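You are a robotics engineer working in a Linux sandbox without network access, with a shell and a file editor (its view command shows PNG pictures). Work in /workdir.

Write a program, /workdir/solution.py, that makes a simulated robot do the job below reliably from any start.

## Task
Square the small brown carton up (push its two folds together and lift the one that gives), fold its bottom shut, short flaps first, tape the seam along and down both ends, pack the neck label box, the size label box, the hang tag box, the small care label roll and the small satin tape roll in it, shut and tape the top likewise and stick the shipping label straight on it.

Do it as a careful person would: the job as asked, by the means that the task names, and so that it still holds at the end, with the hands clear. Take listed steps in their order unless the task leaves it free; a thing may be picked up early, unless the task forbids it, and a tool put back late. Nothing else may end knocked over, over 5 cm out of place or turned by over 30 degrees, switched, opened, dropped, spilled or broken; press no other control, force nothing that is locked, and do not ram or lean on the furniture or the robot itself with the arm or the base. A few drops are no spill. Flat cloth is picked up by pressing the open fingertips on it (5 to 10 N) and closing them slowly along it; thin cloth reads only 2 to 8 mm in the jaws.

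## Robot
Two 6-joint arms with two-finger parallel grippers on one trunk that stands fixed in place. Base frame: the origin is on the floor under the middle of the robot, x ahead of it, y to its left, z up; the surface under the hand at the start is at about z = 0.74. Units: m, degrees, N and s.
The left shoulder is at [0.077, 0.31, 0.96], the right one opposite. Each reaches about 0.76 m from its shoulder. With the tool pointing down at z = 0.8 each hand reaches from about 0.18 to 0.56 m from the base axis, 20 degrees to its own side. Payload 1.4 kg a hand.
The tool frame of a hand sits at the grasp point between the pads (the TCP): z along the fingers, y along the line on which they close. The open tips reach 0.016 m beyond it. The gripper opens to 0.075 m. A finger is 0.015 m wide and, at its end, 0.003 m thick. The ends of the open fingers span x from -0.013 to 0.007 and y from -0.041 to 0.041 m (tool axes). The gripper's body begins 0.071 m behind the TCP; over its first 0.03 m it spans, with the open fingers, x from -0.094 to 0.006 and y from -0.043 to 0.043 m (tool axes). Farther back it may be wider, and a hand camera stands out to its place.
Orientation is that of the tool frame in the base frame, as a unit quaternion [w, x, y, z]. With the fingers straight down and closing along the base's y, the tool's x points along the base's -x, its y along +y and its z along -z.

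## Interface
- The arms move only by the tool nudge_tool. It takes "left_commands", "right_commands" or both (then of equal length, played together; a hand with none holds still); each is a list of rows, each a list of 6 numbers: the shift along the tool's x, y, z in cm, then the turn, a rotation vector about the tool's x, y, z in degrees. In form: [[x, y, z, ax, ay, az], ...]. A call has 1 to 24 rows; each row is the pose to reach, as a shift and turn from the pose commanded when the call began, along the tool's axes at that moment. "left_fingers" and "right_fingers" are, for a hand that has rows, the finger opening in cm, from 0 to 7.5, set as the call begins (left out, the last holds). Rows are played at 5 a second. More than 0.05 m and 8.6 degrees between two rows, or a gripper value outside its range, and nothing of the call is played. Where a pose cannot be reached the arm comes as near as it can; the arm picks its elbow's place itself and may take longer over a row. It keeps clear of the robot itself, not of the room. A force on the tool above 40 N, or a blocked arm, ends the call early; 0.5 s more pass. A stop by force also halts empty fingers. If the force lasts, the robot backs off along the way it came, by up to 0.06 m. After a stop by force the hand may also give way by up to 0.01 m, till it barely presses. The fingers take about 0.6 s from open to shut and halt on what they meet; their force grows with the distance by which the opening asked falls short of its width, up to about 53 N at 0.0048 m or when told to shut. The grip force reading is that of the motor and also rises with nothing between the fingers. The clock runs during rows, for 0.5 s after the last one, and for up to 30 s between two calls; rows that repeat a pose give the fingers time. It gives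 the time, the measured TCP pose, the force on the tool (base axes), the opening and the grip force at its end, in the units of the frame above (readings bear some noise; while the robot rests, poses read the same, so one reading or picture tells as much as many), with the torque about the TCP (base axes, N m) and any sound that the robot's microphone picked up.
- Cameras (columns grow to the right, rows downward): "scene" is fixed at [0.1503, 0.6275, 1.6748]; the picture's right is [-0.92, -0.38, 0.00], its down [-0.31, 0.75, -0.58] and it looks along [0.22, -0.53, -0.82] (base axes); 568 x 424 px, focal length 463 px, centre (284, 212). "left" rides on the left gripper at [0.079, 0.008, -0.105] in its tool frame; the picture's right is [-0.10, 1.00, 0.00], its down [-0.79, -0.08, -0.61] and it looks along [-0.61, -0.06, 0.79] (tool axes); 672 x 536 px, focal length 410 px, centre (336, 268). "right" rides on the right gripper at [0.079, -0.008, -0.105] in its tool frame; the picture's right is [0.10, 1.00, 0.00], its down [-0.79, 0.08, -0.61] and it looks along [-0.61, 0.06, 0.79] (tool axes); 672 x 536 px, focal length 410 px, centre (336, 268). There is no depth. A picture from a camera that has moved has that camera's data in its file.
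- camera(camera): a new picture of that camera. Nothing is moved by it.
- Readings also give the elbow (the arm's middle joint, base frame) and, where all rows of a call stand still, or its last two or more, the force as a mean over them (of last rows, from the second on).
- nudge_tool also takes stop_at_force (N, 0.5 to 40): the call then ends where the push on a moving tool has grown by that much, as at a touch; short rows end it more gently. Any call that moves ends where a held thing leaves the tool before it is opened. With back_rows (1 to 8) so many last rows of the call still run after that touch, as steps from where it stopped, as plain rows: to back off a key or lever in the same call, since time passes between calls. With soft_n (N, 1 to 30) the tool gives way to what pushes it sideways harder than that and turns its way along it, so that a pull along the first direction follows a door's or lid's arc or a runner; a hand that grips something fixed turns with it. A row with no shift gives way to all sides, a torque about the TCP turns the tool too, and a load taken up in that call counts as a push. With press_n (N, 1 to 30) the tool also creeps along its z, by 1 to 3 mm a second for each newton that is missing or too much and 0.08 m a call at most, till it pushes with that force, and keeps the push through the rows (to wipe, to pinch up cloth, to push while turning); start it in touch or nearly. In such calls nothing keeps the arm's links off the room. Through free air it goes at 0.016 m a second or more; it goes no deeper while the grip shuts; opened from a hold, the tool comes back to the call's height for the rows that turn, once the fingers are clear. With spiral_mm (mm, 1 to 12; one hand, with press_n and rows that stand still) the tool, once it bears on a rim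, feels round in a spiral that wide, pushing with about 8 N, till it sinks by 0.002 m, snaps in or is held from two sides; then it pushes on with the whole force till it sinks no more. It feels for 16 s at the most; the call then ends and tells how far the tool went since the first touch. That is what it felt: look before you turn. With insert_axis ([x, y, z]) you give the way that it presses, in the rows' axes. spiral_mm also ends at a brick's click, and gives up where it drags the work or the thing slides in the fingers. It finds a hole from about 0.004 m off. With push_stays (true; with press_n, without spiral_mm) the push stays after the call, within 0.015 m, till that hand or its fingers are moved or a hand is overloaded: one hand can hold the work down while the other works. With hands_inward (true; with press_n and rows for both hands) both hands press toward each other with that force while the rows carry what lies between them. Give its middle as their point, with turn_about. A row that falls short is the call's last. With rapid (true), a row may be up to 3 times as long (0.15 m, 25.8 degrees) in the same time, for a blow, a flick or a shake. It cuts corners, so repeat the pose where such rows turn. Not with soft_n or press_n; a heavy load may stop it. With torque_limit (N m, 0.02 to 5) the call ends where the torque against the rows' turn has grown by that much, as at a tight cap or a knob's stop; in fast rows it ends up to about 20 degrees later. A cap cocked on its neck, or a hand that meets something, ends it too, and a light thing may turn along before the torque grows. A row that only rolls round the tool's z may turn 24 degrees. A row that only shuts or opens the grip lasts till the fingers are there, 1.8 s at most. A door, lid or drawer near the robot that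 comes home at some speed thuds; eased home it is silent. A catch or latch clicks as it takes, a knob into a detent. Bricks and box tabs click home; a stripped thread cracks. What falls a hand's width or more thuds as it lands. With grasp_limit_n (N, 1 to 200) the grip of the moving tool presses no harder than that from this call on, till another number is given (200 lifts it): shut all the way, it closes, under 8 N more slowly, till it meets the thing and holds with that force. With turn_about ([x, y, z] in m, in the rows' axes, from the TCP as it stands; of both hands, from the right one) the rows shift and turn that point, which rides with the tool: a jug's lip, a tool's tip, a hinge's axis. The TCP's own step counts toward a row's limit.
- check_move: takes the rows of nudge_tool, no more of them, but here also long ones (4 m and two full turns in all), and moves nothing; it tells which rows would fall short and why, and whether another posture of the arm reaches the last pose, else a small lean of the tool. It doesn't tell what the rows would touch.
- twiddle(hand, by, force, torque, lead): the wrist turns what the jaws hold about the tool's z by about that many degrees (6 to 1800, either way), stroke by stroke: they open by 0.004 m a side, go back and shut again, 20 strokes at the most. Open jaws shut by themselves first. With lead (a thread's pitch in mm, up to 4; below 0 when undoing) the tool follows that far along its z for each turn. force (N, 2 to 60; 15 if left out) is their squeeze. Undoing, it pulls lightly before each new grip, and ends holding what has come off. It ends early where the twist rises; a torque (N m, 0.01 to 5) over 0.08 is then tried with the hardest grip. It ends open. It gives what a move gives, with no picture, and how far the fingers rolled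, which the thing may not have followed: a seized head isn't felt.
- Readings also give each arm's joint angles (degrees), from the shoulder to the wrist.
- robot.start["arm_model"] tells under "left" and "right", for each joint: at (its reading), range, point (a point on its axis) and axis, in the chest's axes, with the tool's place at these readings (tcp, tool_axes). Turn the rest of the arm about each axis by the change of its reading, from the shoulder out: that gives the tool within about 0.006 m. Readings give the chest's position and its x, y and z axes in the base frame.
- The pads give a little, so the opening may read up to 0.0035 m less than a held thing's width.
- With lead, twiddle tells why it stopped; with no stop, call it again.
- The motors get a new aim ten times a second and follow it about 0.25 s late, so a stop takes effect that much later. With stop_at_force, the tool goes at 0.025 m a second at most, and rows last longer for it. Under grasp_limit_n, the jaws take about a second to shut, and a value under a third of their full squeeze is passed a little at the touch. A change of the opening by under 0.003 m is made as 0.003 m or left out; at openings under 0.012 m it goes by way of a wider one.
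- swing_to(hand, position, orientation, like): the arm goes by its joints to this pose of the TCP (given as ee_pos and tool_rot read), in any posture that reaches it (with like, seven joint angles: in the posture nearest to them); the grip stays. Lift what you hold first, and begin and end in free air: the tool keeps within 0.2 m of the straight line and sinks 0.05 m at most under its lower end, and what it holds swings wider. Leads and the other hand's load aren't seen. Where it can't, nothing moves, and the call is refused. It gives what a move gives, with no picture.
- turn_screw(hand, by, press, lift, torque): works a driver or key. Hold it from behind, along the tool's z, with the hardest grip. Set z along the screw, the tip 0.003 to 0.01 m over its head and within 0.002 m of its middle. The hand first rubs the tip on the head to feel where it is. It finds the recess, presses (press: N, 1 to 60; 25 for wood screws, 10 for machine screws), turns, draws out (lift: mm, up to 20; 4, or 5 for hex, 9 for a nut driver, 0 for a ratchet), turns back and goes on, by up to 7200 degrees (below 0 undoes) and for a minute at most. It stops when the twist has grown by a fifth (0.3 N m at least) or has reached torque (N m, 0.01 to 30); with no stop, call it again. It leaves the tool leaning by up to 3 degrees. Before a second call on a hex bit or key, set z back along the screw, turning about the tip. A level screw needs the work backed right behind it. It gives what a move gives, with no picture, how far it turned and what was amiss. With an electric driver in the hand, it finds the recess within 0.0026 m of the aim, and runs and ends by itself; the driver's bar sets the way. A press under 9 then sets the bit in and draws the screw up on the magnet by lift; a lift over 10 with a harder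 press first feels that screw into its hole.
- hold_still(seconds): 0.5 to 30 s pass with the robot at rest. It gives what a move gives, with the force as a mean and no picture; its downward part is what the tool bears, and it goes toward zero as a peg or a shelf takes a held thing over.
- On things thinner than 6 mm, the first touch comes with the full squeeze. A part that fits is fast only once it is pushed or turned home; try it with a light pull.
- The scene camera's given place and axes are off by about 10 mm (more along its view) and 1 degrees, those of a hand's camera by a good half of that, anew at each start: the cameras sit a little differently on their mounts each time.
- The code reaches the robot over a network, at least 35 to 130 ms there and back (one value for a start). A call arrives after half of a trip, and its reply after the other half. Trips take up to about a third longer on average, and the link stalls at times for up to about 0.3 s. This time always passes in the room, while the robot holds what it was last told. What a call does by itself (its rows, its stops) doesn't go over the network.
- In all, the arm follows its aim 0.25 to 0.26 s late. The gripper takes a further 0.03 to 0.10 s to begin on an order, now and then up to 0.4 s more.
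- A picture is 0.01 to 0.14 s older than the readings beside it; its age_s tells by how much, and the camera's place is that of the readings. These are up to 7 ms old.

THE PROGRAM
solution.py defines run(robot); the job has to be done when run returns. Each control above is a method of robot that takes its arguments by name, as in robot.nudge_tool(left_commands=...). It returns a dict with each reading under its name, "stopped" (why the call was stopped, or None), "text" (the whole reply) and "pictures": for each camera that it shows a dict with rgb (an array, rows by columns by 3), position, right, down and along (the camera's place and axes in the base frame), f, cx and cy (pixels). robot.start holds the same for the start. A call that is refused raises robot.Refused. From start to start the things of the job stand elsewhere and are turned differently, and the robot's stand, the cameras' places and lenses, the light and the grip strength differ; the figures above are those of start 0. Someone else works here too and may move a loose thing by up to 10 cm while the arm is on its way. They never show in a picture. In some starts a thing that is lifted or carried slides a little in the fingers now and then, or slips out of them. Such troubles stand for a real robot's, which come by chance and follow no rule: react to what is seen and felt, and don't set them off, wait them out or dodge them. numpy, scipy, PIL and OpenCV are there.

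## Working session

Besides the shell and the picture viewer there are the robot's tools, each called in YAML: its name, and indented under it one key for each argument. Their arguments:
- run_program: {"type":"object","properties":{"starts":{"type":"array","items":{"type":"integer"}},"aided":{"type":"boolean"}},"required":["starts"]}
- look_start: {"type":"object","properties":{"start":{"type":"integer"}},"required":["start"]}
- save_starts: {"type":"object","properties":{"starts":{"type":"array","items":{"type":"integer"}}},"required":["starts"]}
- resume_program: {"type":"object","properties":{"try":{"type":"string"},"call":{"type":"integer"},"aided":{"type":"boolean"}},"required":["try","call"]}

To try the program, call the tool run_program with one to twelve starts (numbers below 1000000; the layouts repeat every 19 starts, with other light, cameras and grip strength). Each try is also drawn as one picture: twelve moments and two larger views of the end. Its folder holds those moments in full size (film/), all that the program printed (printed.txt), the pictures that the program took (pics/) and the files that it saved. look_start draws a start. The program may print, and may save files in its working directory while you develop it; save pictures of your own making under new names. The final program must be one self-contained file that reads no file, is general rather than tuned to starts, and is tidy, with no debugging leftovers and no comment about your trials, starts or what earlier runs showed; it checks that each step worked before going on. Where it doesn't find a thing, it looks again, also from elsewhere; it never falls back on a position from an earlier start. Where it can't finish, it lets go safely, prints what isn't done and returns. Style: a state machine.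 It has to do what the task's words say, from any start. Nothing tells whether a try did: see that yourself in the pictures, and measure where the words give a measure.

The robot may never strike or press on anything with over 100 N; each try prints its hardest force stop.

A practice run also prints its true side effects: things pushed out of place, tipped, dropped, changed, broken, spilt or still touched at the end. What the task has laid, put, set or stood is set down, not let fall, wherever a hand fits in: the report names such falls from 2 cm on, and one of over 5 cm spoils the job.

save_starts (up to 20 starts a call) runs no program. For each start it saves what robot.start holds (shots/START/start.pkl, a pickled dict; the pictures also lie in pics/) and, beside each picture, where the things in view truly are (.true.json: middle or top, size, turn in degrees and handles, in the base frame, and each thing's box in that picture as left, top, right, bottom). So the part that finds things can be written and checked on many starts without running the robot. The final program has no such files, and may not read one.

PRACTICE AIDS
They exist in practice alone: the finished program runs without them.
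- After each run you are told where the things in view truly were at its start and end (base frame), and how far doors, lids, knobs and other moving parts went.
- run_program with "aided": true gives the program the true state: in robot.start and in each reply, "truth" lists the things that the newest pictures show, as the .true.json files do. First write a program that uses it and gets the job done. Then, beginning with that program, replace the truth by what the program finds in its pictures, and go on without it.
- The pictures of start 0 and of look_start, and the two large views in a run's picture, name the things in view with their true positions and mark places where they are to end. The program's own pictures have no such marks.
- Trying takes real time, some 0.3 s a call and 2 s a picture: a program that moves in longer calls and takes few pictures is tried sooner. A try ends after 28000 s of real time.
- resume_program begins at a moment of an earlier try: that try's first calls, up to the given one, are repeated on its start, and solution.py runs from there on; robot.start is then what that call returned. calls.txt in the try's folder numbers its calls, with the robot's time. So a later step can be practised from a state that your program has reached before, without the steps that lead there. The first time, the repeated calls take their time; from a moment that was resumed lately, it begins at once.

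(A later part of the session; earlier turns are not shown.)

```bash
cd /workdir; cat dev/steps.py dev/top.py
```

```text
from ctl import *
TZ=.74
def at(C): return lambda a,b,z:(C@V(a,b,z,1))[:3]
def flat(b):
    c=b.truth['c']; return pose(rot(EZ,c['yaw']),c['centre'][:2]+[TZ])
def grasp_rot(b,h,p,yaw,rounds=False,lift=.05):
    best=None
    for y in (range(-90,91,15) if rounds else (yaw,yaw+180)):
        for pitch in range(-20,46,5):
            for skew in (0,-10,10,-20,20,-30,30):
                R=rot(EZ,y)@rot(EX,skew)@down(0,pitch)
                m=min(b.arm[h].margin(pose(R,p+V(0,0,z))) for z in (0,lift))
                c=abs(pitch)+3*abs(skew)-2*min(m,15)+.05*abs((y+180)%360-180)
                if m>4 and (best is None or c<best[0]): best=(c,R)
    return None if best is None else best[1]
def move_good(b,h,name,to,yaw):
    t=b.truth[name]; rnd='roll' in name; p=V(*t['centre']); p[2]=TZ+.024
    R=grasp_rot(b,h,p,t['yaw'],rnd); T=pose(R,p); k='lf' if h=='left' else 'rf'
    b.jgo(**{h:shift(T,V(0,0,.05)-R[:,2]*.02),k:.075}); b.go(**{h:[shift(T,-R[:,2]*.03),T]},step=.02)
    b.play(**{h:[T]*5,k:0.},grasp_limit_n=15); b.show(name,[h])
    D=pose(rot(EZ,yaw-t['yaw']) if not rnd else np.eye(3),V(0,0,0))@pose(R,V(0,0,0)); D[:3,3]=to[0],to[1],p[2]+.002
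    b.go(**{h:shift(T,V(0,0,.05))}); b.jgo(**{h:shift(D,V(0,0,.05))}); b.go(**{h:D},step=.02)
    b.play(**{h:[D]*2,k:.075},grasp_limit_n=200); b.go(**{h:shift(D,V(0,0,.06))})
def drag(b,C,D,f=7):
    def hands(C,z):
        P=at(C); y=deg(math.atan2(C[1,0],C[0,0]))+90
        return tip(down(y,15,-10),P(-.02,0,z+.001)),tip(down(y,15,10),P(.17,0,z+.003))
    L,R=hands(C,.06); b.jgo(left=L,right=R,lf=0,rf=0)
    L,R=hands(C,.007); b.go(left=L,right=R,step=.02); b.play(left=[L]*3,right=[R]*3,lp=-EZ*f,rp=-EZ*f); b.show('press')
    W=[hands(X,.007) for X in line(C,D,.015,3)]
    b.play(left=[w[0] for w in W],right=[w[1] for w in W]); b.show('dragged')
    L,R=hands(D,.06); b.play(left=[b.goal('left')]*2,right=[b.goal('right')]*2,lp=EZ*0,rp=EZ*0); b.go(left=L,right=R)
def square(b):
    C=flat(b); P=at(C); yaw=b.truth['c']['yaw']+90; A=C[:3,0]
    RL=down(yaw,0,-13); RR=down(yaw,0,-8)
    b.jgo(left=tip(RL,P(-.125,0,.04)),right=tip(RR,P(.28,0,.04)),lf=0,rf=0)
    b.go(left=tip(RL,P(-.125,0,.001)),right=tip(RR,P(.275,0,.001)),step=.012)
    b.go(left=tip(RL,P(-.116,0,.001)),right=tip(RR,P(.267,0,.001)),step=.004,lp=A*3,rp=-A*3)
    b.play(left=[b.goal('left')]*8,right=[b.goal('right')]*8,lp=A*25+V(0,0,-1),rp=-A*25); b.carton('sq',())
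    def arc(t):
        lean=np.interp(t,[7,30,70,130],[-8,0,12,30]); low=np.interp(t,[2,7,30,70],[.008,.006,.010,.016])
        return tip(down(yaw,0,lean),P(.11+.15*math.cos(rad(t))+np.interp(t,[7,30,70,130],[.006,.005,.004,.012]),0,.0035+.15*math.sin(rad(t))-low))
    def fence(t): return tip(down(yaw,0,-np.interp(t,[20,60,100],[13,30,52])),P(-.115,0,.001))
    t0=2
    for th,f in ((8,25),(14,20),(25,8),(50,2),(100,1)):
        ts=np.arange(th,t0,-(1.5 if th<15 else 3.))[::-1]
        b.play(right=[arc(t) for t in ts],left=[fence(t) for t in ts],rp=-A*f,lp=A*f+V(0,0,-1)); b.show(f'th{th}'); t0=th
        b.carton(cams=())
def fork(C,t,d=.04,out=0.,pitch=0):
    yaw=deg(math.atan2(C[1,0],C[0,0]))+90; h=rad(t/2); k=d/2/math.tan(h)-.0035/math.sin(h)-out
    return tip(down(yaw,0,90-t/2)@rot(EY,pitch),at(C)(.11+.15*math.cos(rad(t))-k*math.cos(h),0,.0035+.15*math.sin(rad(t))-k*math.sin(h)))
def clamp(h,p,inward,beta,tau=25,cam=1):
    """open fingertips about p on a wall; tool leans by tau from inward toward the direction pitched beta from straight down"""
    s=1 if h=='left' else -1
    fwd=unit(np.cross(EZ,inward)*s); dn=np.cross(fwd,inward)*-s
    dn=dn if dn[2]<0 else -dn
    u=dn*math.cos(rad(beta))+fwd*math.sin(rad(beta))
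    R=frame(inward*math.cos(rad(tau))+u*math.sin(rad(tau)),u*cam)
    return pose(R,p-R@V(.006 if cam<0 else -.003,0,.017))
def best(b,h,options):
    """options: lists of poses; returns the list with the largest joint margin"""
    return max(options,key=lambda Ts:min(b.arm[h].margin(T) for T in Ts))
def stand_path(b,h,C,th,x1,y1,g,sp,t0=35):
    P=at(C); yaw=deg(math.atan2(C[1,0],C[0,0]))+90
    c,s=math.cos(rad(th)),math.sin(rad(th)); a=.15*c; hz=.0053+.15*s; DEEP=.03
    p0=P(a,-.127+DEEP,hz)
    R=lambda t,y=yaw:rot(EZ,y)@rot(EY,t)@rot(EZ,g)@frame(EX,EY*sp)
    Ts=[tip(R(t0),p0+V(-.06,0,.04)),tip(R(t0),p0+V(-.035,-.01,0)),tip(R(t0),p0),tip(R(t0),p0+V(0,0,.045))]
    for t,z in ((42,.24),(60,.275),(80,.265),(93,.245),(93,.222)):
        u=np.interp(t,[35,80],[0,1]); Ts.append(tip(R(t,yaw*(1-u)),V(p0[0]+(x1-p0[0])*u,p0[1]+(y1-p0[1])*u,TZ+z)))
    Ts.append(shift(Ts[-1],-Ts[-1][:3,2]*.05+V(0,0,.005)))
    return Ts
def stand(b,h='right',x1=.425,y1=-.05):
    Ts=best(b,h,[stand_path(b,h,flat(b),b.truth['c left wall']['now'],x1,y1,g,sp) for g in (20,30,40,50) for sp in (1,-1)])
    print([round(b.arm[h].margin(T)) for T in Ts],Ts[-1][:3,:3].round(2)); k=h[0]+'f'
    b.jgo(**{h:Ts[0],k:.06}); b.go(**{h:Ts[1:3]}); b.carton('before',())
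    b.play(**{h:line(Ts[2],Ts[3],n=4)+[Ts[3]]*2,k:0.}); b.show('pinched',[h]); b.carton('pinched',())
    b.go(**{h:Ts[4:-2]},step=.02,turn=5); b.carton('up',('left',)); b.show('up',[h])
    b.go(**{h:Ts[-2]},step=.01); b.carton('down',()); b.show('down',[h])
    b.play(**{h:[Ts[-2]]*3,k:.04}); b.go(**{h:Ts[-1]}); b.carton('free',('left','scene'))
from geo import carton_boxes, clear, arms_gap, draw
def upK(x,y,psi): return pose(rot(EZ,psi)@np.column_stack([-EY,-EZ,EX]),V(x,y,TZ+.127))
def standing(b):
    c=b.truth['c']; th=next(b.truth[k]['now'] for k in ('c left wall','c right wall') if k in b.seen); psi=c['yaw']+90
    p=V(*c['centre'])+rot(EZ,psi)@V(.00175+.075*math.sin(rad(th)),-.075*math.cos(rad(th)),0)
    return p[0],p[1],psi,th
def pinch_pose(h,x,y,psi,th,pitch,depth=.028,along=0.):
    T,half=carton_boxes(upK(x,y,psi),th)[h[0]+'b']; yaw=psi+th-90
    return tip(down(yaw,pitch),T[:3,3]+EZ*(half[1]-depth)+rot(EZ,yaw)@V(along,0,0))
def pinches(s,pitch=35): return {h:pinch_pose(h,*s,pitch) for h in SIDES}
def shear(b,states,pitch=35):
    W=[]
    for s0,s1 in zip(states,states[1:]):
        s0,s1=np.array(s0),np.array(s1); d=np.abs(s1-s0); n=int(max(1,d[0]/.02,d[1]/.02,d[2]/5,abs((s1-s0)[2:].sum())/5))+1
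        W+=[pinches(s0+(s1-s0)*(i+1)/n,pitch) for i in range(n)]
    b.play(left=[w['left'] for w in W],right=[w['right'] for w in W])
def grab(b,s):
    P=pinches(s); b.go(**P,step=.015); b.play(left=[P['left']]*4,right=[P['right']]*4,lf=0,rf=0)
def loose(b,w=.04): b.play(left=[b.goal('left')]*3,right=[b.goal('right')]*3,lf=w,rf=w)
from plan import travel, balls, box_gaps, ball_gap, ROOM
def things(b):
    out={}
    for k,t in b.truth.items():
        if 'size' in t and 'centre' in t and k!='c':
            out[k]=(pose(rot(EZ,t['yaw']),t['centre']),V(*t['size'])/2)
    out['feeder']=(pose(rot(EZ,2),V(.7,-.318,.777)),V(.07,.06,.038))
    out['board']=(pose(np.eye(3),V(.76,0,.9)),V(.1,.25,.16))
    return out
def lump(s,top=.254): return {'carton':(pose(rot(EZ,s[2]),V(s[0],s[1],TZ+top/2)),V(.075*math.sin(rad(s[3]))+.004,.114+.075*abs(math.cos(rad(s[3]))),top/2))}
def short_tip(h,s,phi,lean=18,d=.055,c=-.04,off=.004):
    sg=1 if h=='left' else -1; f=rad(phi); Rz=rot(EZ,s[2])
    p=V(s[0],s[1],TZ+.127+.0465)+Rz@V(c,sg*(.11175-d*math.sin(f)+off*math.cos(f)),d*math.cos(f)+off*math.sin(f))
    return tip(down(s[2],0,-sg*lean),p)
def shorts(b,s,a0,a1,step=7,**k):
    A=np.linspace(a0,a1,2+int(abs(a1-a0)/step))[1:]
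    b.play(**{h:[short_tip(h,s,a,**k) for a in A] for h in SIDES})
def flaps(b,tag=''):
    print(f'#{b.calls} {tag} t={b.t}',b.truth['c']['centre'],b.truth['c']['yaw'],b.truth['c']['tilt'],' '.join(f"{k.split()[1][0]+k.split()[2][0]}={b.truth[k]['now']:.1f}" for k in sorted(b.seen) if 'now' in b.truth[k]))
from plan import solve, turns, leans, rate, pair
def long_tip(s,side,phi,a=0.,d=.055,off=.004):
    f=rad(phi)
    return V(s[0],s[1],TZ+.127+.0505)+rot(EZ,s[2])@V(side*(.07675-d*math.sin(f)+off*math.cos(f)),-a,d*math.cos(f)+off*math.sin(f))
def longs(b,s,top=95,sf=85):
    side={'left':1,'right':-1}; aa={'left':-.002,'right':.002}
    A=[-18,0,30,60,90]
    R=pair(b,leans(-EZ,60),{h:[long_tip(s,side[h],a,aa[h]) for a in A] for h in SIDES},[carton_boxes(upK(*s[:3]),s[3],{'lb':sf,'rb':sf,'fb':max(a,0)+5,'bb':max(a,0)+5}) for a in A],cost=lambda h,R:1+R[:,2,2])
    P=lambda a:{h:tip(R[h],long_tip(s,side[h],a,aa[h])) for h in SIDES}
    travel(b,{**things(b),**carton_boxes(upK(*s[:3]),s[3],{'lb':sf,'rb':sf})},**P(-18),lf=0,rf=0); flaps(b,'beside')
    def sweep(a0,a1,step=7):
        W=[P(a) for a in np.linspace(a0,a1,2+int(abs(a1-a0)/step))[1:]]; b.play(**{h:[w[h] for w in W] for h in SIDES})
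    return sweep
STRADDLE=[(.045,.045,40,0),(.045,.015,40,0),(.045,-.013,40,6),(.015,-.013,38,24),(-.015,-.013,31,45),(-.036,-.013,19,72),(-.044,-.017,9,92)]
def straddle(s,c,z,p,lam=15,sp=1,a=.06,w=.075,z0=TZ+.127+.0505):
    Rz=rot(EZ,s[2]); R0=Rz@rot(EY,-p); R=R0@rot(EX,-lam)@frame(-EZ,-EY*sp)
    return tip(R,V(s[0],s[1],z0)+Rz@V(c,a,z)+R0@EX*(w/2+.0015))
def flap_tip(s,name,phi,along=0.,d=.06,off=.004,z0=TZ+.127):
    """point on the outside of a flap and its inward normal; name in l r f b"""
    o={'l':EY,'r':-EY,'f':-EX,'b':EX}[name]; f=rad(phi); Rz=rot(EZ,s[2]); short=name in 'lr'
    hinge=o*(.11175 if short else .07675)+EZ*(.0465 if short else .0505)+(EX if short else -EY)*along
    u=-o*math.sin(f)+EZ*math.cos(f); n=-o*math.cos(f)-EZ*math.sin(f)
    return V(s[0],s[1],z0)+Rz@(hinge+u*d-n*off),Rz@n
def folder(b,s,names,angles,others,alongs=(0,0),d=.06,torque=.2,z0=TZ+.127,most=55):
    N=dict(zip(SIDES,names)); AL=dict(zip(SIDES,alongs)); K=upK(*s[:3]); K[2,3]=z0
    bx=lambda a:carton_boxes(K,90,{**others,**{n+'b':max(a,others.get(n+'b',0))+4 for n in names}})
    R=pair(b,leans(-EZ,most,11,15),{h:[flap_tip(s,N[h],a,AL[h],d,z0=z0)[0] for a in angles] for h in SIDES},[bx(a) for a in angles],cost=lambda h,R:2*(1+R[:,2,2]))
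    P=lambda a:{h:tip(R[h],flap_tip(s,N[h],a,AL[h],d,z0=z0)[0]) for h in SIDES}
    travel(b,{**things(b),**bx(0)},**P(angles[0]),lf=0,rf=0); flaps(b,'beside')
    def sweep(a0,a1,step=6,torque=torque,rest=0):
        A=np.linspace(a0,a1,2+int(abs(a1-a0)/step))[1:]; W=[P(a) for a in A]
        F={h:[flap_tip(s,N[h],a)[1]*torque/d*np.clip((a-rest)/15,0,1) for a in A] for h in SIDES}
        b.play(**{h:[w[h] for w in W] for h in SIDES},lp=F['left'],rp=F['right'])
    return sweep
def force(b,h):
    a=b.arm[h]; qc=ik(h,a.cmd); e=qc-b.q[h]; e=e-a.band(b.q[h])*a.dir
    J=jac(h,b.q[h]+a.off); v=b.T[h][:3,2]*.017; Jt=J[:3]+np.cross(J[3:].T,v).T
    w=1/(KP*a.band(b.q[h])); return np.linalg.lstsq(Jt.T*w[:,None],rad(e)*KP*w,rcond=None)[0]
def lag(b,hands=SIDES): print('   ',[(force(b,h).round(1),((b.T[h]-b.goal(h))[:3,3]*1000).round()) for h in hands])
def pick(b,h,Rs,tips,boxes,others=None,w=0,cost=None,wo=0):
    R,q,m,g=rate(b.arm[h],Rs,tips,boxes,w); G=np.full(len(q),.04); o=SIDES[h=='left']
    for k,T in enumerate(others or []):
        if T is None: continue
        Y,ry=balls(b.arm[o],b.arm[o].ik(T),wo); G=np.minimum(G,ball_gap(*balls(b.arm[h],q[:,k],w),Y[0],ry))
    i=np.argmax(np.minimum(m,25)/25+np.minimum(g,.012)/.006+G/.015-(cost(R) if cost else 0))
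    print('pick',h,R[i][:,2].round(2),R[i][:,0].round(2),round(m[i]),round(g[i]*1000),round(G[i]*1000)); return R[i]
def local(s,X,Y,Z,z0=TZ+.127): return V(s[0],s[1],z0)+rot(EZ,s[2])@V(X,Y,Z)
def bridge(s,up,X=-.022,lean=37,z0=TZ+.127):
    l=rad(lean); return tip(rot(EZ,s[2])@rot(EY,-np.interp(up,[0,.05],[2,10]))@frame(V(0,math.sin(l),-math.cos(l)),EY),local(s,X,.058,.0465+up,z0))
def shut(b,s,z0=TZ+.127,e='b'):
    K=upK(*s[:3]); K[2,3]=z0; bx=lambda sf,bk,fr:carton_boxes(K,90,{'lb':sf,'rb':sf,'bb':bk,'fb':fr})
    D=lambda a:np.interp(a,[0,45,92],[.068,.056,.054]); away=lambda n:lambda R:4*np.abs(R[:,:,2]@flap_tip(s,n,0)[1]-.6)+(1+R[:,2,2])
    A=[-20,0,25,50,92]; H=ramp(s,'l',103,31,6,-.017,z0=z0); H1=shift(ramp(s,'l',103,31,14,-.025,z0=z0),EZ*.06); b.go(right=H,step=.01,rp=-EZ*3.5); flaps(b,'bridge'); lag(b)
    RL=pick(b,'left',leans(-EZ,66,11,15),[flap_tip(s,'b',a,0,D(a),z0=z0)[0] for a in A],[bx(95,max(a,0)+4,0) for a in A],[H,H,H,H,None],cost=away('b'))
    PL=lambda a:tip(RL,flap_tip(s,'b',a,0,D(a),z0=z0)[0])
    print('bridge margin',b.arm['right'].margin(H),b.arm['right'].margin(H1),clear(b.arm['right'],b.arm['right'].ik(H),0,bx(95,45,0)))
    travel(b,{**things(b),**bx(65,0,0)},left=PL(-20),lf=0); flaps(b,'beside')
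    def sweep(h,P,n,a0,a1,hold,share):
        A=np.linspace(a0,a1,2+int(abs(a1-a0)/6))[1:]; o=SIDES[h=='left']
        F=[flap_tip(s,n,a)[1]*np.interp(a,[0,18],[0,.3])/D(a) for a in A]
        b.play(**{h:[P(a) for a in A],h[0]+'p':F,o:[b.goal(o)],o[0]+'p':[-EZ*hold-f*V(1,1,0)*share for f in F]}); flaps(b,f'{n}{a1}'); lag(b)
    for a0,a1 in ((-20,15),(15,32),(32,48)): sweep('left',PL,'b',a0,a1,3.5,.3)
    b.pic('scene'); W=np.linspace(48,62,4)[1:]; b.play(right=line(H,H1,n=3),left=[PL(a) for a in W],rp=[EZ*0],lp=flap_tip(s,'b',62)[1]*5); flaps(b,'up'); lag(b)
    if b.truth['c back bottom flap']['now']<25 and b.calls>1 and not os.environ.get('DRY'): return
    A=[-20,0,30,60,92]; RR=pick(b,'right',leans(-EZ,66,11,15),[flap_tip(s,'f',a,0,D(a),z0=z0)[0] for a in A],[bx(92,92,max(a,0)+4) for a in A],[PL(93)]*5,cost=away('f'))
    PR=lambda a:tip(RR,flap_tip(s,'f',a,0,D(a),z0=z0)[0])
    travel(b,{**things(b),**bx(85,60,0)},right=PR(-20)); flaps(b,'round')
    sweep('left',PL,'b',62,93,0,0)
    for a0,a1 in ((-20,30),(30,60),(60,93)): sweep('right',PR,'f',a0,a1,8,.5)
    b.wait(7); flaps(b,'held'); b.pic('scene')
    A=np.linspace(93,30,7)[1:]; b.play(left=[PL(a) for a in A],right=[PR(a) for a in A],lp=[EZ*0],rp=[EZ*0]); flaps(b,'free')
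def ramp(s,n,a,lean=30,pitch=None,X=None,e=.021,z0=TZ+.127):
    sg=1 if n=='l' else -1; l=rad(lean)
    R=rot(EZ,s[2])@rot(EY,-pitch)@frame(V(0,sg*math.sin(l),-math.cos(l)),EY*sg); a0=43+lean
    p=flap_tip(s,n,min(a,a0),X,.0765,.002,z0)[0]-R@(V(-.003,0,.017)+e*V(-.677,0,-.736))
    if a>a0: p=p+flap_tip(s,n,a,X,.0765-e,.002,z0)[0]-flap_tip(s,n,a0,X,.0765-e,.002,z0)[0]
    return pose(R,p)
def ramp_force(s,n,a,tq=.22):
    g=np.interp(a,[0,60,90],[14,20,0]); n0=flap_tip(s,n,0)[1]
    return (n0*math.sin(rad(g))-EZ*math.cos(rad(g)))*np.interp(a,[0,20,45,110],[2.5,5,3.5,3.5])*tq/.22
def shortflaps(b,s,z0=TZ+.127,top=112):
    K=upK(*s[:3]); K[2,3]=z0; bx=lambda l,r:carton_boxes(K,90,{'lb':l,'rb':r,**{k+'t':90*(z0<.8) for k in 'lrfb'}}); arm=b.arm['right']
    for n in 'rl':
        if n=='r': P=lambda a:ramp(s,n,a,26,np.interp(a,[0,100],[24,12]),.01,z0=z0); end=top
        else: P=lambda a:ramp(s,n,a,np.interp(a,[60,92],[30,37]),np.interp(a,[0,80],[18,3]),np.interp(a,[0,1],[-.02,-.02]),z0=z0); end=98
        B=bx(0,0 if n=='r' else 62)
        print([(round(arm.margin(P(a))),clear(arm,arm.ik(P(a)),0,bx(*((0,a) if n=='r' else (a,90))),.004)) for a in (0,40,70,end)])
        travel(b,{**things(b),**B},right=shift(P(0),EZ*.018),rf=0); flaps(b,'above'); b.go(right=P(0),step=.009,rp=-EZ*2); flaps(b,'on'); lag(b,['right'])
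        for a0,a1 in ((0,18),(18,40),(40,70),(70,end)):
            W=np.linspace(a0,a1,2+int((a1-a0)/7))[1:]
            b.play(right=[P(a) for a in W],rp=[ramp_force(s,n,a)*(1.7 if n=='l' and a>75 else 1) for a in W]); flaps(b,f'{n}{a1}'); lag(b,['right'])
        if n=='r':
            b.wait(3); b.play(right=[P(a) for a in (100,88,76,64,52,40)],rp=[EZ*0]); flaps(b,'free'); s=standing(b)

def ramp2(s,n,a,lean,pitch,along,e=.021,z0=TZ+.127):
    o={'l':EY,'r':-EY,'f':-EX,'b':EX}[n]; fw=EX if n in 'lr' else -EY; l=rad(lean)
    R=rot(np.cross(-EZ,fw),pitch)@frame(o*math.sin(l)-EZ*math.cos(l),o); side=-np.sign(R[2,1])*min(1,pitch/10)
    d=V(-.677,.13*side,-.736); c=V(-.003,.003*side,.017)+e*d; w=R@d; a0=90-deg(math.atan2(w[2],-w@o)); R=rot(EZ,s[2])@R
    p=flap_tip(s,n,min(a,a0),along,.0765,.002,z0)[0]-R@c
    if a>a0: k=.0765-e*math.hypot(w[2],w@o); p=p+flap_tip(s,n,a,along,k,.002,z0)[0]-flap_tip(s,n,a0,along,k,.002,z0)[0]
    return pose(R,p)
def long_force(s,n,a):
    g=np.interp(a,[0,50,90],[18,22,0]); n0=flap_tip(s,n,0)[1]
    return (n0*math.sin(rad(g))-EZ*math.cos(rad(g)))*np.interp(a,[0,14,40,70,93],[4,8.5,5.5,5.5,7])
def shut2(b,s,z0=TZ+.127,AL=-.085):
    K=upK(*s[:3]); K[2,3]=z0; bx=lambda sf,bk,fr:carton_boxes(K,90,{'lb':sf,'rb':sf,'bb':bk,'fb':fr}); arm=b.arm['left']
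    H=ramp(s,'l',101,31,6,-.017,z0=z0); H1=shift(ramp(s,'l',103,31,20,-.04,z0=z0),EZ*.09+rot(EZ,s[2])@V(0,-.03,0)); b.go(right=H,step=.01,rp=-EZ*3.5); flaps(b,'bridge')
    for n in 'bf':
        P=lambda a:ramp2(s,n,a,17,np.interp(a,[0,60],[40,40]),AL if n=='b' else -.04,z0=z0)
        B=lambda a:bx(95,a,0) if n=='b' else bx(88,55,a)
        print([(round(arm.margin(P(a))),clear(arm,arm.ik(P(a)),0,B(a),.005),round(1000*arms_gap(arm,arm.ik(P(a)),0,b.arm['right'],b.arm['right'].aim,0))) for a in (-5,25,48,70,92)])
        a0=round(b.truth[f"c {'back' if n=='b' else 'front'} bottom flap"]['now'])
        travel(b,{**things(b),**B(a0)},left=shift(P(a0),EZ*.018),lf=0); b.go(left=P(a0),step=.009,lp=-EZ*3); flaps(b,'on'); lag(b)
        for a0,a1 in ((a0,15),(15,30),(30,46),(46,62),(62,93)):
            W=np.linspace(a0,a1,2+int((a1-a0)/7))[1:]; extra=dict(right=line(H,H1,n=3),rp=[EZ*0]) if (n,a0)==('b',46) else {}
            b.play(left=[P(a) for a in W],lp=[long_force(s,n,a) for a in W],**extra); flaps(b,f'{n}{a1}'); lag(b)
            if a1==46 and b.truth[f"c {'back' if n=='b' else 'front'} bottom flap"]['now']<20 and not os.environ.get('DRY'): return
        if n=='b': travel(b,{**things(b),**B(90)},right=pose(down(-10,30),V(.42,-.33,.98)))
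        b.wait(4); b.play(left=[P(a) for a in (82,70,58,46,36)],lp=[EZ*0]); flaps(b,'free'); s=standing(b); K=upK(*s[:3]); K[2,3]=z0
def straddle2(s,X,Y,Z,pitch=40,z0=TZ+.127,w=.075):
    """open left gripper across the seam; X is the place of the front fingertip"""
    return tip(down(s[2]-90,pitch),local(s,X+w/2+.0015,Y,.0505+Z,z0))
def shut3(b,s,z0=TZ+.127,AL=-.07):
    K=upK(*s[:3]); K[2,3]=z0; bx=lambda sf,bk,fr:carton_boxes(K,90,{'lb':sf,'rb':sf,'bb':bk,'fb':fr}); arm=b.arm['left']; ra=b.arm['right']
    H=tip(rot(EZ,s[2])@rot(EY,-38)@rot(EX,30)@down(),local(s,.035,-.09,.0535,z0))
    print(ra.margin(H),clear(ra,ra.ik(H),0,bx(90,90,0)),clear(ra,ra.ik(H),0,bx(90,90,50)))
    travel(b,{**things(b),**bx(90,88,0)},right=shift(H,EZ*.025)); b.go(right=H,step=.008); b.play(right=[H]*2,rp=-EZ*8); flaps(b,'anchor'); lag(b)
    b.go(left=shift(b.goal('left'),EZ*.04),lp=[EZ*0]); flaps(b,'off'); s=standing(b); K=upK(*s[:3]); K[2,3]=z0
    n='f'; P=lambda a:ramp2(s,n,a,17,40,AL,z0=z0); B=lambda a:bx(90,90,a)
    print([(round(arm.margin(P(a))),clear(arm,arm.ik(P(a)),0,B(a),.005),round(1000*arms_gap(arm,arm.ik(P(a)),0,ra,ra.aim,0))) for a in (-5,25,48,70,92)])
    travel(b,{**things(b),**B(0)},left=shift(P(0),EZ*.018),lf=0); b.go(left=P(0),step=.009,lp=-EZ*3); flaps(b,'on'); lag(b)
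    for a0,a1 in ((0,20),(20,46),(46,93)):
        W=np.linspace(a0,a1,2+int((a1-a0)/7))[1:]
        b.play(left=[P(a) for a in W],lp=[long_force(s,n,a) for a in W]); flaps(b,f'{n}{a1}'); lag(b)
    b.wait(4); b.play(left=[P(a) for a in (82,70,58,46,36)],lp=[EZ*0]); flaps(b,'free'); s=standing(b); K=upK(*s[:3]); K[2,3]=z0
    d=.0378; S=lambda a:straddle2(s,-.07675+d*math.sin(rad(a))-.003*math.cos(rad(a)),.03,d*math.cos(rad(a))+.003*math.sin(rad(a)),z0=z0)
    print([(round(arm.margin(S(a))),clear(arm,arm.ik(S(a)),.075,B(max(a,52)),.005),round(1000*arms_gap(arm,arm.ik(S(a)),.075,ra,ra.aim,0))) for a in (35,50,70,90)])
    travel(b,{**things(b),**B(48)},left=shift(S(45),EZ*.02),lf=.075); W=np.linspace(45,90,7)
    b.play(left=[S(a) for a in W],lp=[flap_tip(s,'f',a)[1]*np.interp(a,[45,90],[1,9]) for a in W]); flaps(b,'straddle'); lag(b)
    b.play(left=[S(90)]*3,lp=-EZ*14,right=line(H,shift(H,EZ*.04),n=3),rp=[EZ*0]); flaps(b,'alone'); lag(b); b.pic('left')
from pack import *
import steps
Z0=TZ+.054
def upright(b):
    c=b.truth['c']; psi=c['yaw']+90; p=V(*c['centre'])-rot(EZ,psi)@V(.07675,.0026,0); return V(p[0],p[1],psi,90)
steps.standing=upright
def pinch_top(h,s,up=0.):
    sg=1 if h=='left' else -1; return tip(down(s[2],35),local(s,0,sg*.11175,.0465+.0765-.028+up,Z0))
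def carry(b,s,s1,B):
    P=lambda q,up=0:{h:pinch_top(h,q,up) for h in SIDES}
    travel(b,{**B,**open_boxes(s)},**P(s,.05),lf=.04,rf=.04); b.go(**P(s),step=.015); b.play(**{h:[P(s)[h]]*4 for h in SIDES},lf=0,rf=0); flaps(b,'pinched')
    W=[(s,.006),(s,.012)]+[(s+(s1-s)*t,.012) for t in np.linspace(0,1,11)[1:]]
    b.play(**{h:[P(*w)[h] for w in W] for h in SIDES},lp=[EZ*2],rp=[EZ*2]); flaps(b,'moved'); lag(b)
    b.go(**P(s1),step=.006,lp=EZ*0,rp=EZ*0); loose(b); b.go(**P(s1,.05)); flaps(b,'free')
def tops(b,n): return b.truth[f"c {dict(b='front',f='back',l='left',r='right')[n]} top flap"]['now']
def close(b,s,B,z0=Z0):
    K=upK(*s[:3]); K[2,3]=z0; bx=lambda sf,bk,fr:carton_boxes(K,90,{'lb':sf,'rb':sf,'bb':bk,'fb':fr,**{k+'t':90 for k in 'lrfb'}}); arm=b.arm['left']; ra=b.arm['right']
    H=ramp(s,'l',100,31,6,-.017,z0=z0); H1=shift(ramp(s,'l',103,31,20,-.04,z0=z0),EZ*.09+rot(EZ,s[2])@V(0,-.03,0)); b.go(right=H,step=.01,rp=-EZ*3.5); flaps(b,'bridge')
    def press(n,AL,spans,Bx,extra=1):
        P=lambda a:ramp2(s,n,a,17,40,AL,z0=z0); print([round(arm.margin(P(a))) for a in (0,45,93)])
        travel(b,{**B,**Bx},left=shift(P(0),EZ*.018),lf=0); b.go(left=P(0),step=.009,lp=-EZ*3)
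        for a0,a1 in spans:
            W=np.linspace(a0,a1,2+int((a1-a0)/7))[1:]; e=dict(right=line(H,H1,n=3),rp=[EZ*0]) if (n,a0)==('b',46) else {}
            b.play(left=[P(a) for a in W],lp=[long_force(s,n,a)*extra for a in W],**e); flaps(b,f'{n}{a1}'); lag(b)
        return P
    press('b',-.085,((0,30),(30,46),(46,62),(62,93)),bx(95,0,0))
    H=tip(rot(EZ,s[2])@rot(EY,-38)@rot(EX,30)@down(),local(s,.035,-.09,.0535,z0))
    travel(b,{**B,**bx(90,88,0)},right=shift(H,EZ*.025)); b.go(right=H,step=.008); b.play(right=[H]*2,rp=-EZ*8); flaps(b,'anchor')
    b.go(left=shift(b.goal('left'),EZ*.04),lp=[EZ*0]); s=upright(b); K=upK(*s[:3]); K[2,3]=z0
    P=press('f',-.07,((0,46),(46,93)),bx(90,90,0),1.25)
    b.wait(4); b.play(left=[P(a) for a in (82,70,58,46,36)],lp=[EZ*0]); flaps(b,'free'); s=upright(b); K=upK(*s[:3]); K[2,3]=z0
    d=.0378; S=lambda a:straddle2(s,-.07675+d*math.sin(rad(a))-.003*math.cos(rad(a)),.03,d*math.cos(rad(a))+.003*math.sin(rad(a)),z0=z0)
    travel(b,{**B,**bx(90,90,48)},left=shift(S(45),EZ*.02),lf=.075); W=np.linspace(45,90,7)
    b.play(left=[S(a) for a in W],lp=[flap_tip(s,'f',a)[1]*np.interp(a,[45,90],[1,9]) for a in W]); flaps(b,'straddle')
    b.play(left=[S(90)]*3,lp=-EZ*14,right=line(H,shift(H,EZ*.04),n=3),rp=[EZ*0]); flaps(b,'alone'); lag(b)
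def close2(b,s,B,z0=Z0,where=upright):
    def bx(sf,bk,fr):
        K=upK(*s[:3]); K[2,3]=z0; return carton_boxes(K,90,{'lb':sf,'rb':sf,'bb':bk,'fb':fr,**{k+'t':90*(z0<.8) for k in 'lrfb'}})
    H=ramp(s,'l',100,31,6,-.017,z0=z0); b.go(right=H,step=.01,rp=-EZ*3.5); flaps(b,'bridge')
    def sweep(P,n,a0,a1,k=1):
        W=np.linspace(a0,a1,2+int((a1-a0)/7))[1:]; b.play(left=[P(a) for a in W],lp=[long_force(s,n,a)*k for a in W]); flaps(b,f'{n}{a1}'); lag(b)
    P=lambda a:ramp2(s,'b',a,np.interp(a,[46,85],[3,-8]),np.interp(a,[46,85],[57,47]),-.08,z0=z0)
    travel(b,{**B,**bx(95,0,0)},left=shift(P(0),EZ*.018),lf=0); b.go(left=P(0),step=.009,lp=-EZ*3); b.pic('scene')
    sweep(P,'b',0,25); sweep(P,'b',25,45); b.pic('scene')
    b.go(right=shift(H,EZ*.06),step=.02,rp=[EZ*0]); b.go(right=shift(H,EZ*.11+rot(EZ,s[2])@V(-.02,-.04,0))); flaps(b,'up'); sweep(P,'b',45,93)
    H=tip(rot(EZ,s[2])@rot(EY,-38)@rot(EX,30)@down(),local(s,.035,-.085,.0535,z0))
    travel(b,{**B,**bx(90,88,0)},right=shift(H,EZ*.025)); b.go(right=H,step=.008); b.play(right=[H]*2,rp=-EZ*8); flaps(b,'anchor')
    b.go(left=shift(b.goal('left'),EZ*.04),lp=[EZ*0]); b.pic('scene'); s=where(b)
    P=lambda a:ramp2(s,'f',a,np.interp(a,[55,90],[21,35]),np.interp(a,[30,80],[25,12]),-.055,e=.022,z0=z0)
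    travel(b,{**B,**bx(90,90,0)},left=shift(P(0),EZ*.018),lf=0); b.go(left=P(0),step=.009,lp=-EZ*3)
    sweep(P,'f',0,46,1.2); sweep(P,'f',46,90,1.2)
    b.play(left=[P(90)]*3,lp=-EZ*13,right=line(H,shift(H,EZ*.04),n=3),rp=[EZ*0]); b.pic('scene'); flaps(b,'alone'); lag(b); b.pic('right'); flaps(b,'alone'); return where(b)
```

```bash
cd /workdir; cat dev/gun.py dev/pack.py dev/label.py dev/geo.py; cat tmp/exp055.py
```

```text
from steps import *
ROLLER=V(.1415,-.0505,0)
GRIP=pose(np.diag([1.,-1,-1]),V(-.037,-.019,-.005))
def gun_balls(G=GRIP):
    B=[(.038+.03*math.cos(a),.008+.03*math.sin(a),0,.03) for a in np.arange(0,6.28,1.05)]+[(.1415,-.0505,z,.014) for z in (-.015,.015)]+[(.12,-.03,0,.028)]+[(x,-.019,0,.02) for x in (-.14,-.11,-.08,-.05)]
    B=np.array(B); I=inv(G); B[:,:3]=B[:,:3]@I[:3,:3].T+I[:3,3]; return B
def gun_of(b): t=b.truth['red tape gun']; return pose(rot(EZ,t['yaw']),t['centre'])
def take_gun(b,G,boxes,turn=55):
    arm=b.arm['right']; F=G@pose(rot(EY,-12)@np.diag([-1.,1,-1]),V(-.085,-.019,-.003))
    travel(b,boxes,right=shift(F,EZ*.06),rf=.05); b.go(right=F,step=.015); b.play(right=[F]*4,rf=0); b.show('forward',['right'])
    D=pose(rot(EZ,turn),F[:3,3])@pose(np.eye(3),-F[:3,3]); F2=D@F
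    b.go(right=[shift(F,EZ*.02),shift(F2,EZ*.02)],step=.01); b.wait(.5); b.show('turned',['right']); lag(b,['right'])
    b.go(right=F2,step=.01); b.play(right=[F2]*3,rf=.05); b.go(right=shift(F2,EZ*.06)); G2=D@G; T=G2@GRIP
    print('margin',arm.margin(T),arm.ik(T))
    travel(b,{**boxes,'gun':(G2,V(.155,.063,.03))},right=shift(T,EZ*.07)); b.pic('right'); print(b.truth.get('red tape gun'),G2[:3,3],deg(math.atan2(G2[1,0],G2[0,0])))
    b.go(right=T,step=.015); b.play(right=[T]*4,rf=0); b.show('flipped',['right']); arm.held=gun_balls()
    b.go(right=shift(T,EZ*.07),step=.015); b.wait(.5); b.show('lifted',['right']); lag(b,['right']); b.pic('right'); print(b.truth.get('red tape gun'),(b.T['right']@inv(GRIP))[:3,3])
def gun_at(s,Y,Z,th,X=0.,z0=TZ+.127+.054):
    c,n=math.cos(rad(th)),math.sin(rad(th)); R=rot(EZ,s[2])@np.column_stack([V(0,-n,-c),V(0,-c,n),-EX])
    return pose(R,local(s,X,Y,Z,z0)-R@ROLLER)@GRIP
def roller(b,s,z0=TZ+.127+.054):
    G=shift(b.T['right'],-b.fix)@inv(GRIP); p=rot(EZ,-s[2])@(G[:3,:3]@ROLLER+G[:3,3]-local(s,0,0,0,z0)); gx=rot(EZ,-s[2])@G[:3,0]
    t=b.truth.get('red tape gun'); e=(V(*t['centre'])-G[:3,3])*1000 if 'red tape gun' in b.seen else V(0)
    print('    roller',(p*1000).round(),'th',round(deg(math.atan2(-gx[1],-gx[2]))),'F',(rot(EZ,-s[2])@force(b,'right')).round(1),'true-model',e.round())
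def roll(b,s,ways,step=.012,turn=5,**kw):
    """ways: (Y,Z,theta,FY,FZ)"""
    W=[]
    for p,q in zip(ways,ways[1:]):
        p,q=np.array(p,float),np.array(q,float); n=math.ceil(max(np.linalg.norm((q-p)[:2])/step,abs(q-p)[2]/turn,1)); W+=[p+(q-p)*(i+1)/n for i in range(n)]
    Ts=[shift(gun_at(s,*w[:3]),b.fix) for w in W]; F=[rot(EZ,s[2])@V(0,w[3],w[4]) for w in W]; r=(inv(GRIP)@np.r_[ROLLER,1])[:3]
    return b.play(right=Ts,rp=[np.r_[f,np.cross(T[:3,:3]@r,f)] for T,f in zip(Ts,F)],**kw)
def anchor(b,s,W,z0=TZ+.181):
    la,ra=b.arm['left'],b.arm['right']; Y,ry=balls(ra,np.array([ra.ik(gun_at(s,*w[:3],z0=z0)) for w in W]),.022,ra.held); Rs=leans(-EZ,66,11,20); best=(-9,)
    for Ya in (-.03,.03,.08):
        p=local(s,.056,Ya,0,z0); R,q,m,g=rate(la,Rs,[p],[lump(s,z0-TZ)],least=10)
        if not len(q): continue
        X,r=balls(la,q[:,0],0); G=np.min([ball_gap(X,r,y,ry) for y in Y],0); sc=np.minimum(G,.03)/.01+np.minimum(g,.006)/.003+np.minimum(m,25)/25-R[:,2,2]; i=np.argmax(sc)
        if sc[i]>best[0]: best=(sc[i],tip(R[i],p),Ya,G[i],g[i],m[i],rot(EZ,-s[2])@R[i])
    print('anchor',best[2:]); return best[1]
def spit(h,s,z,roll,tau=15,beta=55,out=0.):
    sg=1 if h=='left' else -1; Rz=rot(EZ,s[2]); inward=-sg*EY
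    R=Rz@frame(inward*math.cos(rad(tau))+(-EZ*math.cos(rad(beta))+EX*math.sin(rad(beta)))*math.sin(rad(tau)),rot(EY,roll-60)@-EZ)
    return tip(R,local(s,0,sg*(.1135+out),0,z))
def cage(h,s,out=0.,up=0.,w=.05,d=.02,top=.921):
    sg=1 if h=='left' else -1; inward=sg*unit(V(1,-1,0))
    p=local(s,*(V(-.0785*sg,.1135*sg,0)+inward*(w/2-.004-(.4 if sg>0 else .5)*d-out)+EZ*(up-d)),top)
    az=deg(math.atan2(p[1]-.3*sg,p[0]-.06)); return tip(rot(rot(EZ,az)@-EY,22 if sg>0 else 31)@down(s[2]-45),p)
from gun import *
from plan import hand_balls
FLOOR=.7475
def open_boxes(s,fl={}):
    K=upK(*s[:3]); K[2,3]=TZ+.054-.0; B=carton_boxes(K,90,{**{k+'t':90 for k in 'lrfb'},**fl}); return {k:v for k,v in B.items() if k[1]!='t'}
def thread(arm,T,w,boxes,top,held=None,step=.018):
    """poses from T up to a height, keeping clear of the boxes and within reach"""
    out=[T]; bx=list(boxes.values()); rep=[]
    D=np.array([(x,y,a,c) for x in (-.01,-.005,0,.005,.01) for y in (-.004,0,.004) for a in (-5,-2.5,0,2.5,5) for c in (-2,0,2)])
    while out[-1][2,3]<top:
        R0,p0=out[-1][:3,:3],out[-1][:3,3]; ex=unit(R0[:,0]*V(1,1,0)); ey=np.cross(EZ,ex)
        R=Rot.from_rotvec(rad(np.outer(D[:,2],ey)+np.outer(D[:,3],ex))).as_matrix()@R0; p=p0+EZ*step+np.outer(D[:,0],ex)+np.outer(D[:,1],ey)
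        q,m=solve(arm,R,p); m2=solve(arm,R,p+EZ*.04)[1]; X,r=balls(arm,q,w,held); g=box_gaps(X,r,bx).min(1)
        i=np.argmax(np.minimum(g,.016)/.003+np.minimum(m,12)/2+np.minimum(m2,12)/8-((D/V(.01,.004,5,2))**2).sum(1)*.1); out.append(pose(R[i],p[i])); rep.append((round(g[i]*1000),round(m[i])))
    print('thread',rep); return out
def good_balls(size,off):
    return np.array([(x,0,0,0.) for x in (0,)])
def pack_one(b,s,name,th,stcp,off,base,B):
    """off: how far the grasp lies beyond the middle, toward the far end"""
    arm=b.arm['left']; t=b.truth[name]; L,Wd,H=t['size']; c=V(*t['centre']); az=deg(math.atan2(c[1]-.3,c[0]-.06))
    yaw=az if 'roll' in name else az+(t['yaw']-az+90)%180-90; hz=H-.016; w=min(.075,Wd+.022)
    G=tip(down(yaw,th),V(c[0],c[1],TZ+hz)+rot(EZ,yaw)@EX*(off+.007*math.tan(rad(th)))); print(name,'pick margin',round(arm.margin(G)),round(arm.margin(shift(G,EZ*.05))))
    others={k:v for k,v in B.items() if k!=name}; ob=open_boxes(s)
    travel(b,{**B,**ob},left=shift(G,EZ*.045),lf=w); b.go(left=G,step=.015); b.play(left=[G]*5,lf=0,grasp_limit_n=15); b.go(left=shift(G,EZ*.05)); b.show('lifted',['left'])
    O=inv(G)@pose(rot(EZ,yaw),c); pts=np.array([(x*(L/2-.012),y*(Wd/2-.012),z*(H/2-.012)) for x in (-1,0,1) for y in (-1,1) for z in (-1,1)])
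    arm.held=np.c_[pts@O[:3,:3].T+O[:3,3],np.full(len(pts),.014)]
    P=lambda u,up=.003:tip(down(s[2]-90,th),local(s,0,-u-.007*math.tan(rad(th)),base+hz+up,FLOOR)); w2=Wd+.012
    print('place margin',round(arm.margin(P(stcp))),clear(arm,arm.ik(P(stcp)),w2,ob,.015))
    way=thread(arm,P(stcp-.006,.006),w2,ob,.975,arm.held)
    travel(b,{**others,**ob},left=way[-1]); b.play(left=way[::-1]+[P(stcp),P(stcp,0)]); lag(b,['left'])
    b.play(left=[P(stcp,0)]*2,lf=w2,grasp_limit_n=200); arm.held=None; b.play(left=way); b.pic('left'); B.pop(name)
    t=b.truth[name]; print('  ->',name,(rot(EZ,-s[2])@(V(*t['centre'])-local(s,0,0,0,FLOOR))*1000).round(),t['yaw'],t['tilt'],'carton',b.truth['c']['centre'],b.truth['c']['yaw'])
from top import *
ZT=.8445
def in_label(phi,sp):
    """tool axes in the label's frame (x along the label toward its free end, z up)"""
    return rot(EZ,phi)@frame(EX,EY*sp)
def pinch_label(c,az,phi,sp,slope=18,deep=.018):
    L=rot(EZ,az); R=L@in_label(phi,sp); R=rot(np.cross(EZ,R[:,2]),slope)@R
    return tip(R,c+L@V(-.05+deep,0,0))
def lay_label(s,X,phi,sp,slope,up=0.,deep=.018,Y=0.):
    L=rot(EZ,s[2]+90); R=L@rot(EY,slope)@in_label(phi,sp); n=.1-deep
    return tip(R,local(s,X,Y+.05-n*math.cos(rad(slope)),n*math.sin(rad(slope))+up,ZT))
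if __name__=='__main__':
    b=Arm('right',CAL7['right']); s=(.41,-.02,42,90)
    for sp in (1,-1):
      for phi in (0,-15,-30):
        T=pinch_label(V(.667,-.318,.815),2,phi,sp); o=[round(b.margin(T))]
        for sl in (20,30):
            T=lay_label(s,.038,phi,sp,sl,-.01); o+=[round(b.margin(T)),b.margin(T)>0 and (b.ik(T).round(),clear(b,b.ik(T),.02,lump(s,.1045),.02))]
        print(sp,phi,o)
from ctl import *
import cv2
L,W,TH=.22,.15,.0035
FL=('front','right','back','left')
def carton_boxes(K,th=90,flaps={}):
    """K: tube centre, axes a,b,c. flaps: {'fb':deg inward}"""
    e=V(math.cos(rad(th)),0,math.sin(rad(th))); c0=-EX*L/2-e*W/2; cs=[c0,c0+EX*L,c0+EX*L+e*W,c0+e*W]; out={}
    for i,n in enumerate('frbl'):
        p,q=cs[i],cs[(i+1)%4]; d=unit(q-p); o=np.cross(EY,d); ln=np.linalg.norm(q-p); h=.0505 if i%2==0 else .0465; m=(p+q)/2+o*TH/2
        out[n+'w']=(K@pose(np.column_stack([d,EY,np.cross(d,EY)]),m),V(ln/2,h,TH/2))
        for s,k in ((1,'t'),(-1,'b')):
            f=rad(flaps.get(n+k,0)); y=EY*s*math.cos(f)-o*math.sin(f)
            out[n+k]=(K@pose(np.column_stack([d,y,np.cross(d,y)]),m+EY*s*h+y*.03825),V(ln/2-.00275,.03825,TH/2))
    return out
def truth_carton(tr,K=None):
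    fl={k.split()[1][0]+k.split()[2][0]:t['now'] for k,t in tr.items() if 'flap' in k}
    return fl
def edges(pts,pairs,n=6): return np.array([pts[i]+(pts[j]-pts[i])*t for i,j in pairs for t in np.linspace(0,1,n)])
def boxpts(lo,hi,n=6):
    c=np.array([[x,y,z] for x in (lo[0],hi[0]) for y in (lo[1],hi[1]) for z in (lo[2],hi[2])],float)
    return edges(c,[(i,j) for i in range(8) for j in range(i) if bin(i^j).count('1')==1],n)
def hand_pts(w):
    g=w*500; out={}
    f=[];t=[]
    for s in (1,-1):
        for z,x0,th in [(z,np.interp(z,[-65,-52,-45,17],[-96,-96,-60,-3]),np.interp(z,[-65,-50,-20,17],[28,28,12,3])) for z in (17,11,5,-2,-10,-18,-26,-35,-45,-52,-58,-65)]:
            for x in np.linspace(x0,6,2+int((6-x0)/12)):
                for y in (g,g+th): (t if z>0 else f).append((x,s*y,z))
    out['tip']=np.array(t); out['finger']=np.array(f)
    out['body']=boxpts((-96,-45,-88),(6,45,-65),8)
    out['barrel']=np.array([(-44+29*math.cos(a),29*math.sin(a),z) for a in np.arange(0,6.28,.52) for z in range(-200,-85,16)])
    out['cam']=np.vstack([boxpts((69,-15,-137),(98,15,-108),4),[(x,0,-125) for x in range(-15,70,10)]])
    return {k:v/1000 for k,v in out.items()}
def arm_pts(a,q,w):
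    T=a.fk(q); out={k:v@T[:3,:3].T+T[:3,3] for k,v in hand_pts(w).items()}
    _,ax,pts=fk_all(a.h,q+a.off); B=a.B
    def cyl(p,q_,r):
        F=frame(q_-p,V(.31,.57,.13)); X=np.array([p+(q_-p)*t+r*(F[:,0]*math.cos(u)+F[:,1]*math.sin(u)) for t in np.linspace(0,1,2+int(np.linalg.norm(q_-p)/.02)) for u in np.arange(0,6.28,.63)])
        return X@B[:3,:3].T+B[:3,3]
    wv=ax[4]*(-1 if a.h=='left' else 1)
    out['j5']=cyl(pts[4]-wv*.04,pts[4]-wv*.105,.03); out['j4']=cyl(pts[3]-wv*.06-ax[3]*.04,pts[3]-wv*.06+ax[3]*.04,.033)
    out['fore']=cyl(pts[2],pts[3],.035); out['upper']=cyl(pts[1],pts[2],.04)
    return out
def sdist(X,box):
    T,h=box; d=np.abs((X-T[:3,3])@T[:3,:3])-h
    return np.linalg.norm(np.maximum(d,0),axis=1)+np.minimum(d.max(1),0)
ROOM={'table':(pose(np.eye(3),V(.6,0,.69)),V(.5,.8,.05)),'platform':(pose(np.eye(3),V(0,0,.87)),V(.15,.45,.02))}
def clear(a,q,w,boxes,lim=.012,skip=('tip',)):
    out=[]
    for k,X in arm_pts(a,q,w).items():
        if k in skip: continue
        for n,bx in {**ROOM,**boxes}.items():
            if k=='upper' and n=='platform': continue
            d=sdist(X,bx).min()
            if d<lim: out.append((round(d*1000),k,n))
    return sorted(out)
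def arms_gap(A,qa,wa,B,qb,wb):
    from scipy.spatial import cKDTree
    X=np.vstack(list(arm_pts(A,qa,wa).values())); Y=np.vstack(list(arm_pts(B,qb,wb).values()))
    return cKDTree(X).query(Y)[0].min()
def draw(arms,boxes,c=(.42,0,.9),s=700,size=420):
    out=[]
    for r,u in ((-EY,EX),(-EY,EZ),(EX,EZ)):
        im=np.full((size,size,3),255,'u1'); px=lambda X:np.c_[size/2+(X-c)@r*s,size/2-(X-c)@u*s].astype(int)
        for n,(T,h) in {**ROOM,**boxes}.items():
            P=px(boxpts(-h,h,2)@T[:3,:3].T+T[:3,3])
            for i in range(0,len(P),2): cv2.line(im,tuple(P[i]),tuple(P[i+1]),(40,100,160) if n not in ROOM else (180,180,180),1)
        for (a,q,w) in arms:
            for k,X in arm_pts(a,q,w).items():
                for p in px(X): cv2.circle(im,tuple(p),1,(200,60,0) if a.h=='left' else (0,0,200),-1)
        out.append(im)
    return np.hstack(out)
import sys; sys.path.insert(0,'/workdir/dev')
from top import *
import gun
ZT=.8445
gun.gun_at.__defaults__=(0.,ZT); gun.roller.__defaults__=(ZT,)
def run(robot):
    b=resume(robot,'054_start7',276); s=(.419,-.042,43,90); arm=b.arm['right']
    for k in list(b.truth):
        if 'box' in k or 'roll' in k: b.truth.pop(k)
    B={k:v for k,v in things(b).items() if 'box' not in k and 'roll' not in k and 'gun' not in k}; B.update(lump(s,.105))
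    G=pose(rot(EZ,57),V(.439,-.479,.769)); T=G@GRIP
    travel(b,{**B,'gun':(G,V(.155,.063,.03))},right=shift(T,EZ*.07),rf=.05); b.go(right=T,step=.015); b.play(right=[T]*4,rf=0); b.show('grip',['right'])
    arm.held=gun_balls(); arm.load=(.45,V(.062,-.01,0)); b.fix=V(.002,.002,.007); b.go(right=shift(T,EZ*.07),step=.015)
    W=[(-.16,0,-10,0,0),(-.14,-.05,-10,0,0),(-.1255,-.05,-10,1,0),(-.1255,-.05,-10,4,0),(-.1255,-.004,-8,3,0),(-.1255,.016,-5,0,0),(-.105,.02,0,1,0),(-.1,.012,0,1,-5),(-.03,.012,5,1,-5)]
    travel(b,B,right=shift(gun_at(s,*W[0][:3]),b.fix))
    for i,j in ((0,3),(3,5),(5,8)):
        roll(b,s,W[i:j+1]); flaps(b,str(W[j])); roller(b,s)
    b.go(left=shift(b.goal('left'),EZ*.02),lp=[EZ*0]); flaps(b,'let go')
    W=[(-.03,.012,5,1,-5),(.03,.012,20,0,-5),(.07,.012,54,0,-5),(.10,.012,54,0,-5),(.112,.012,54,0,-3),(.130,.004,54,0,0),(.130,-.010,54,0,0),(.1255,-.010,54,-4.5,-1),(.1255,-.058,54,-4.5,0),(.1255,-.058,54,0,0),(.15,-.058,54,0,0),(.17,.05,20,0,0)]
    H=anchor(b,s,W[:-1],z0=ZT)
    travel(b,B,left=shift(H,EZ*.02),lf=0); b.go(left=H,step=.008); b.play(left=[H]*2,lp=-EZ*13); flaps(b,'anchor'); lag(b,['left'])
    for i,j in ((0,3),(3,7),(7,8),(8,11)):
        roll(b,s,W[i:j+1],step=.007); flaps(b,str(W[j])); roller(b,s)
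    b.go(left=shift(H,EZ*.02),lp=[EZ*0])
    travel(b,B,left=view(b,'left',local(s,0,.11,0,ZT),rot(EZ,43)@V(0,-.7,-.7),.28),right=gun_at(s,-.2,.08,0),lf=.075); b.pic('left')
    T=pose(rot(EZ,55),V(.43,-.48,.769))@GRIP
    travel(b,B,right=shift(T,EZ*.06)); b.go(right=shift(T,EZ*.003),step=.01); arm.load=None; b.play(right=[T]*2); b.play(right=[T]*3,rf=.05); b.go(right=shift(T,EZ*.07)); arm.held=None
    B['gun']=(T@inv(GRIP),V(.155,.063,.03))
    travel(b,B,right=view(b,'right',V(.67,-.318,.815),V(.6,0,-.8),.25),rf=.075); b.pic('right'); print(b.truth['shipping label'])
```

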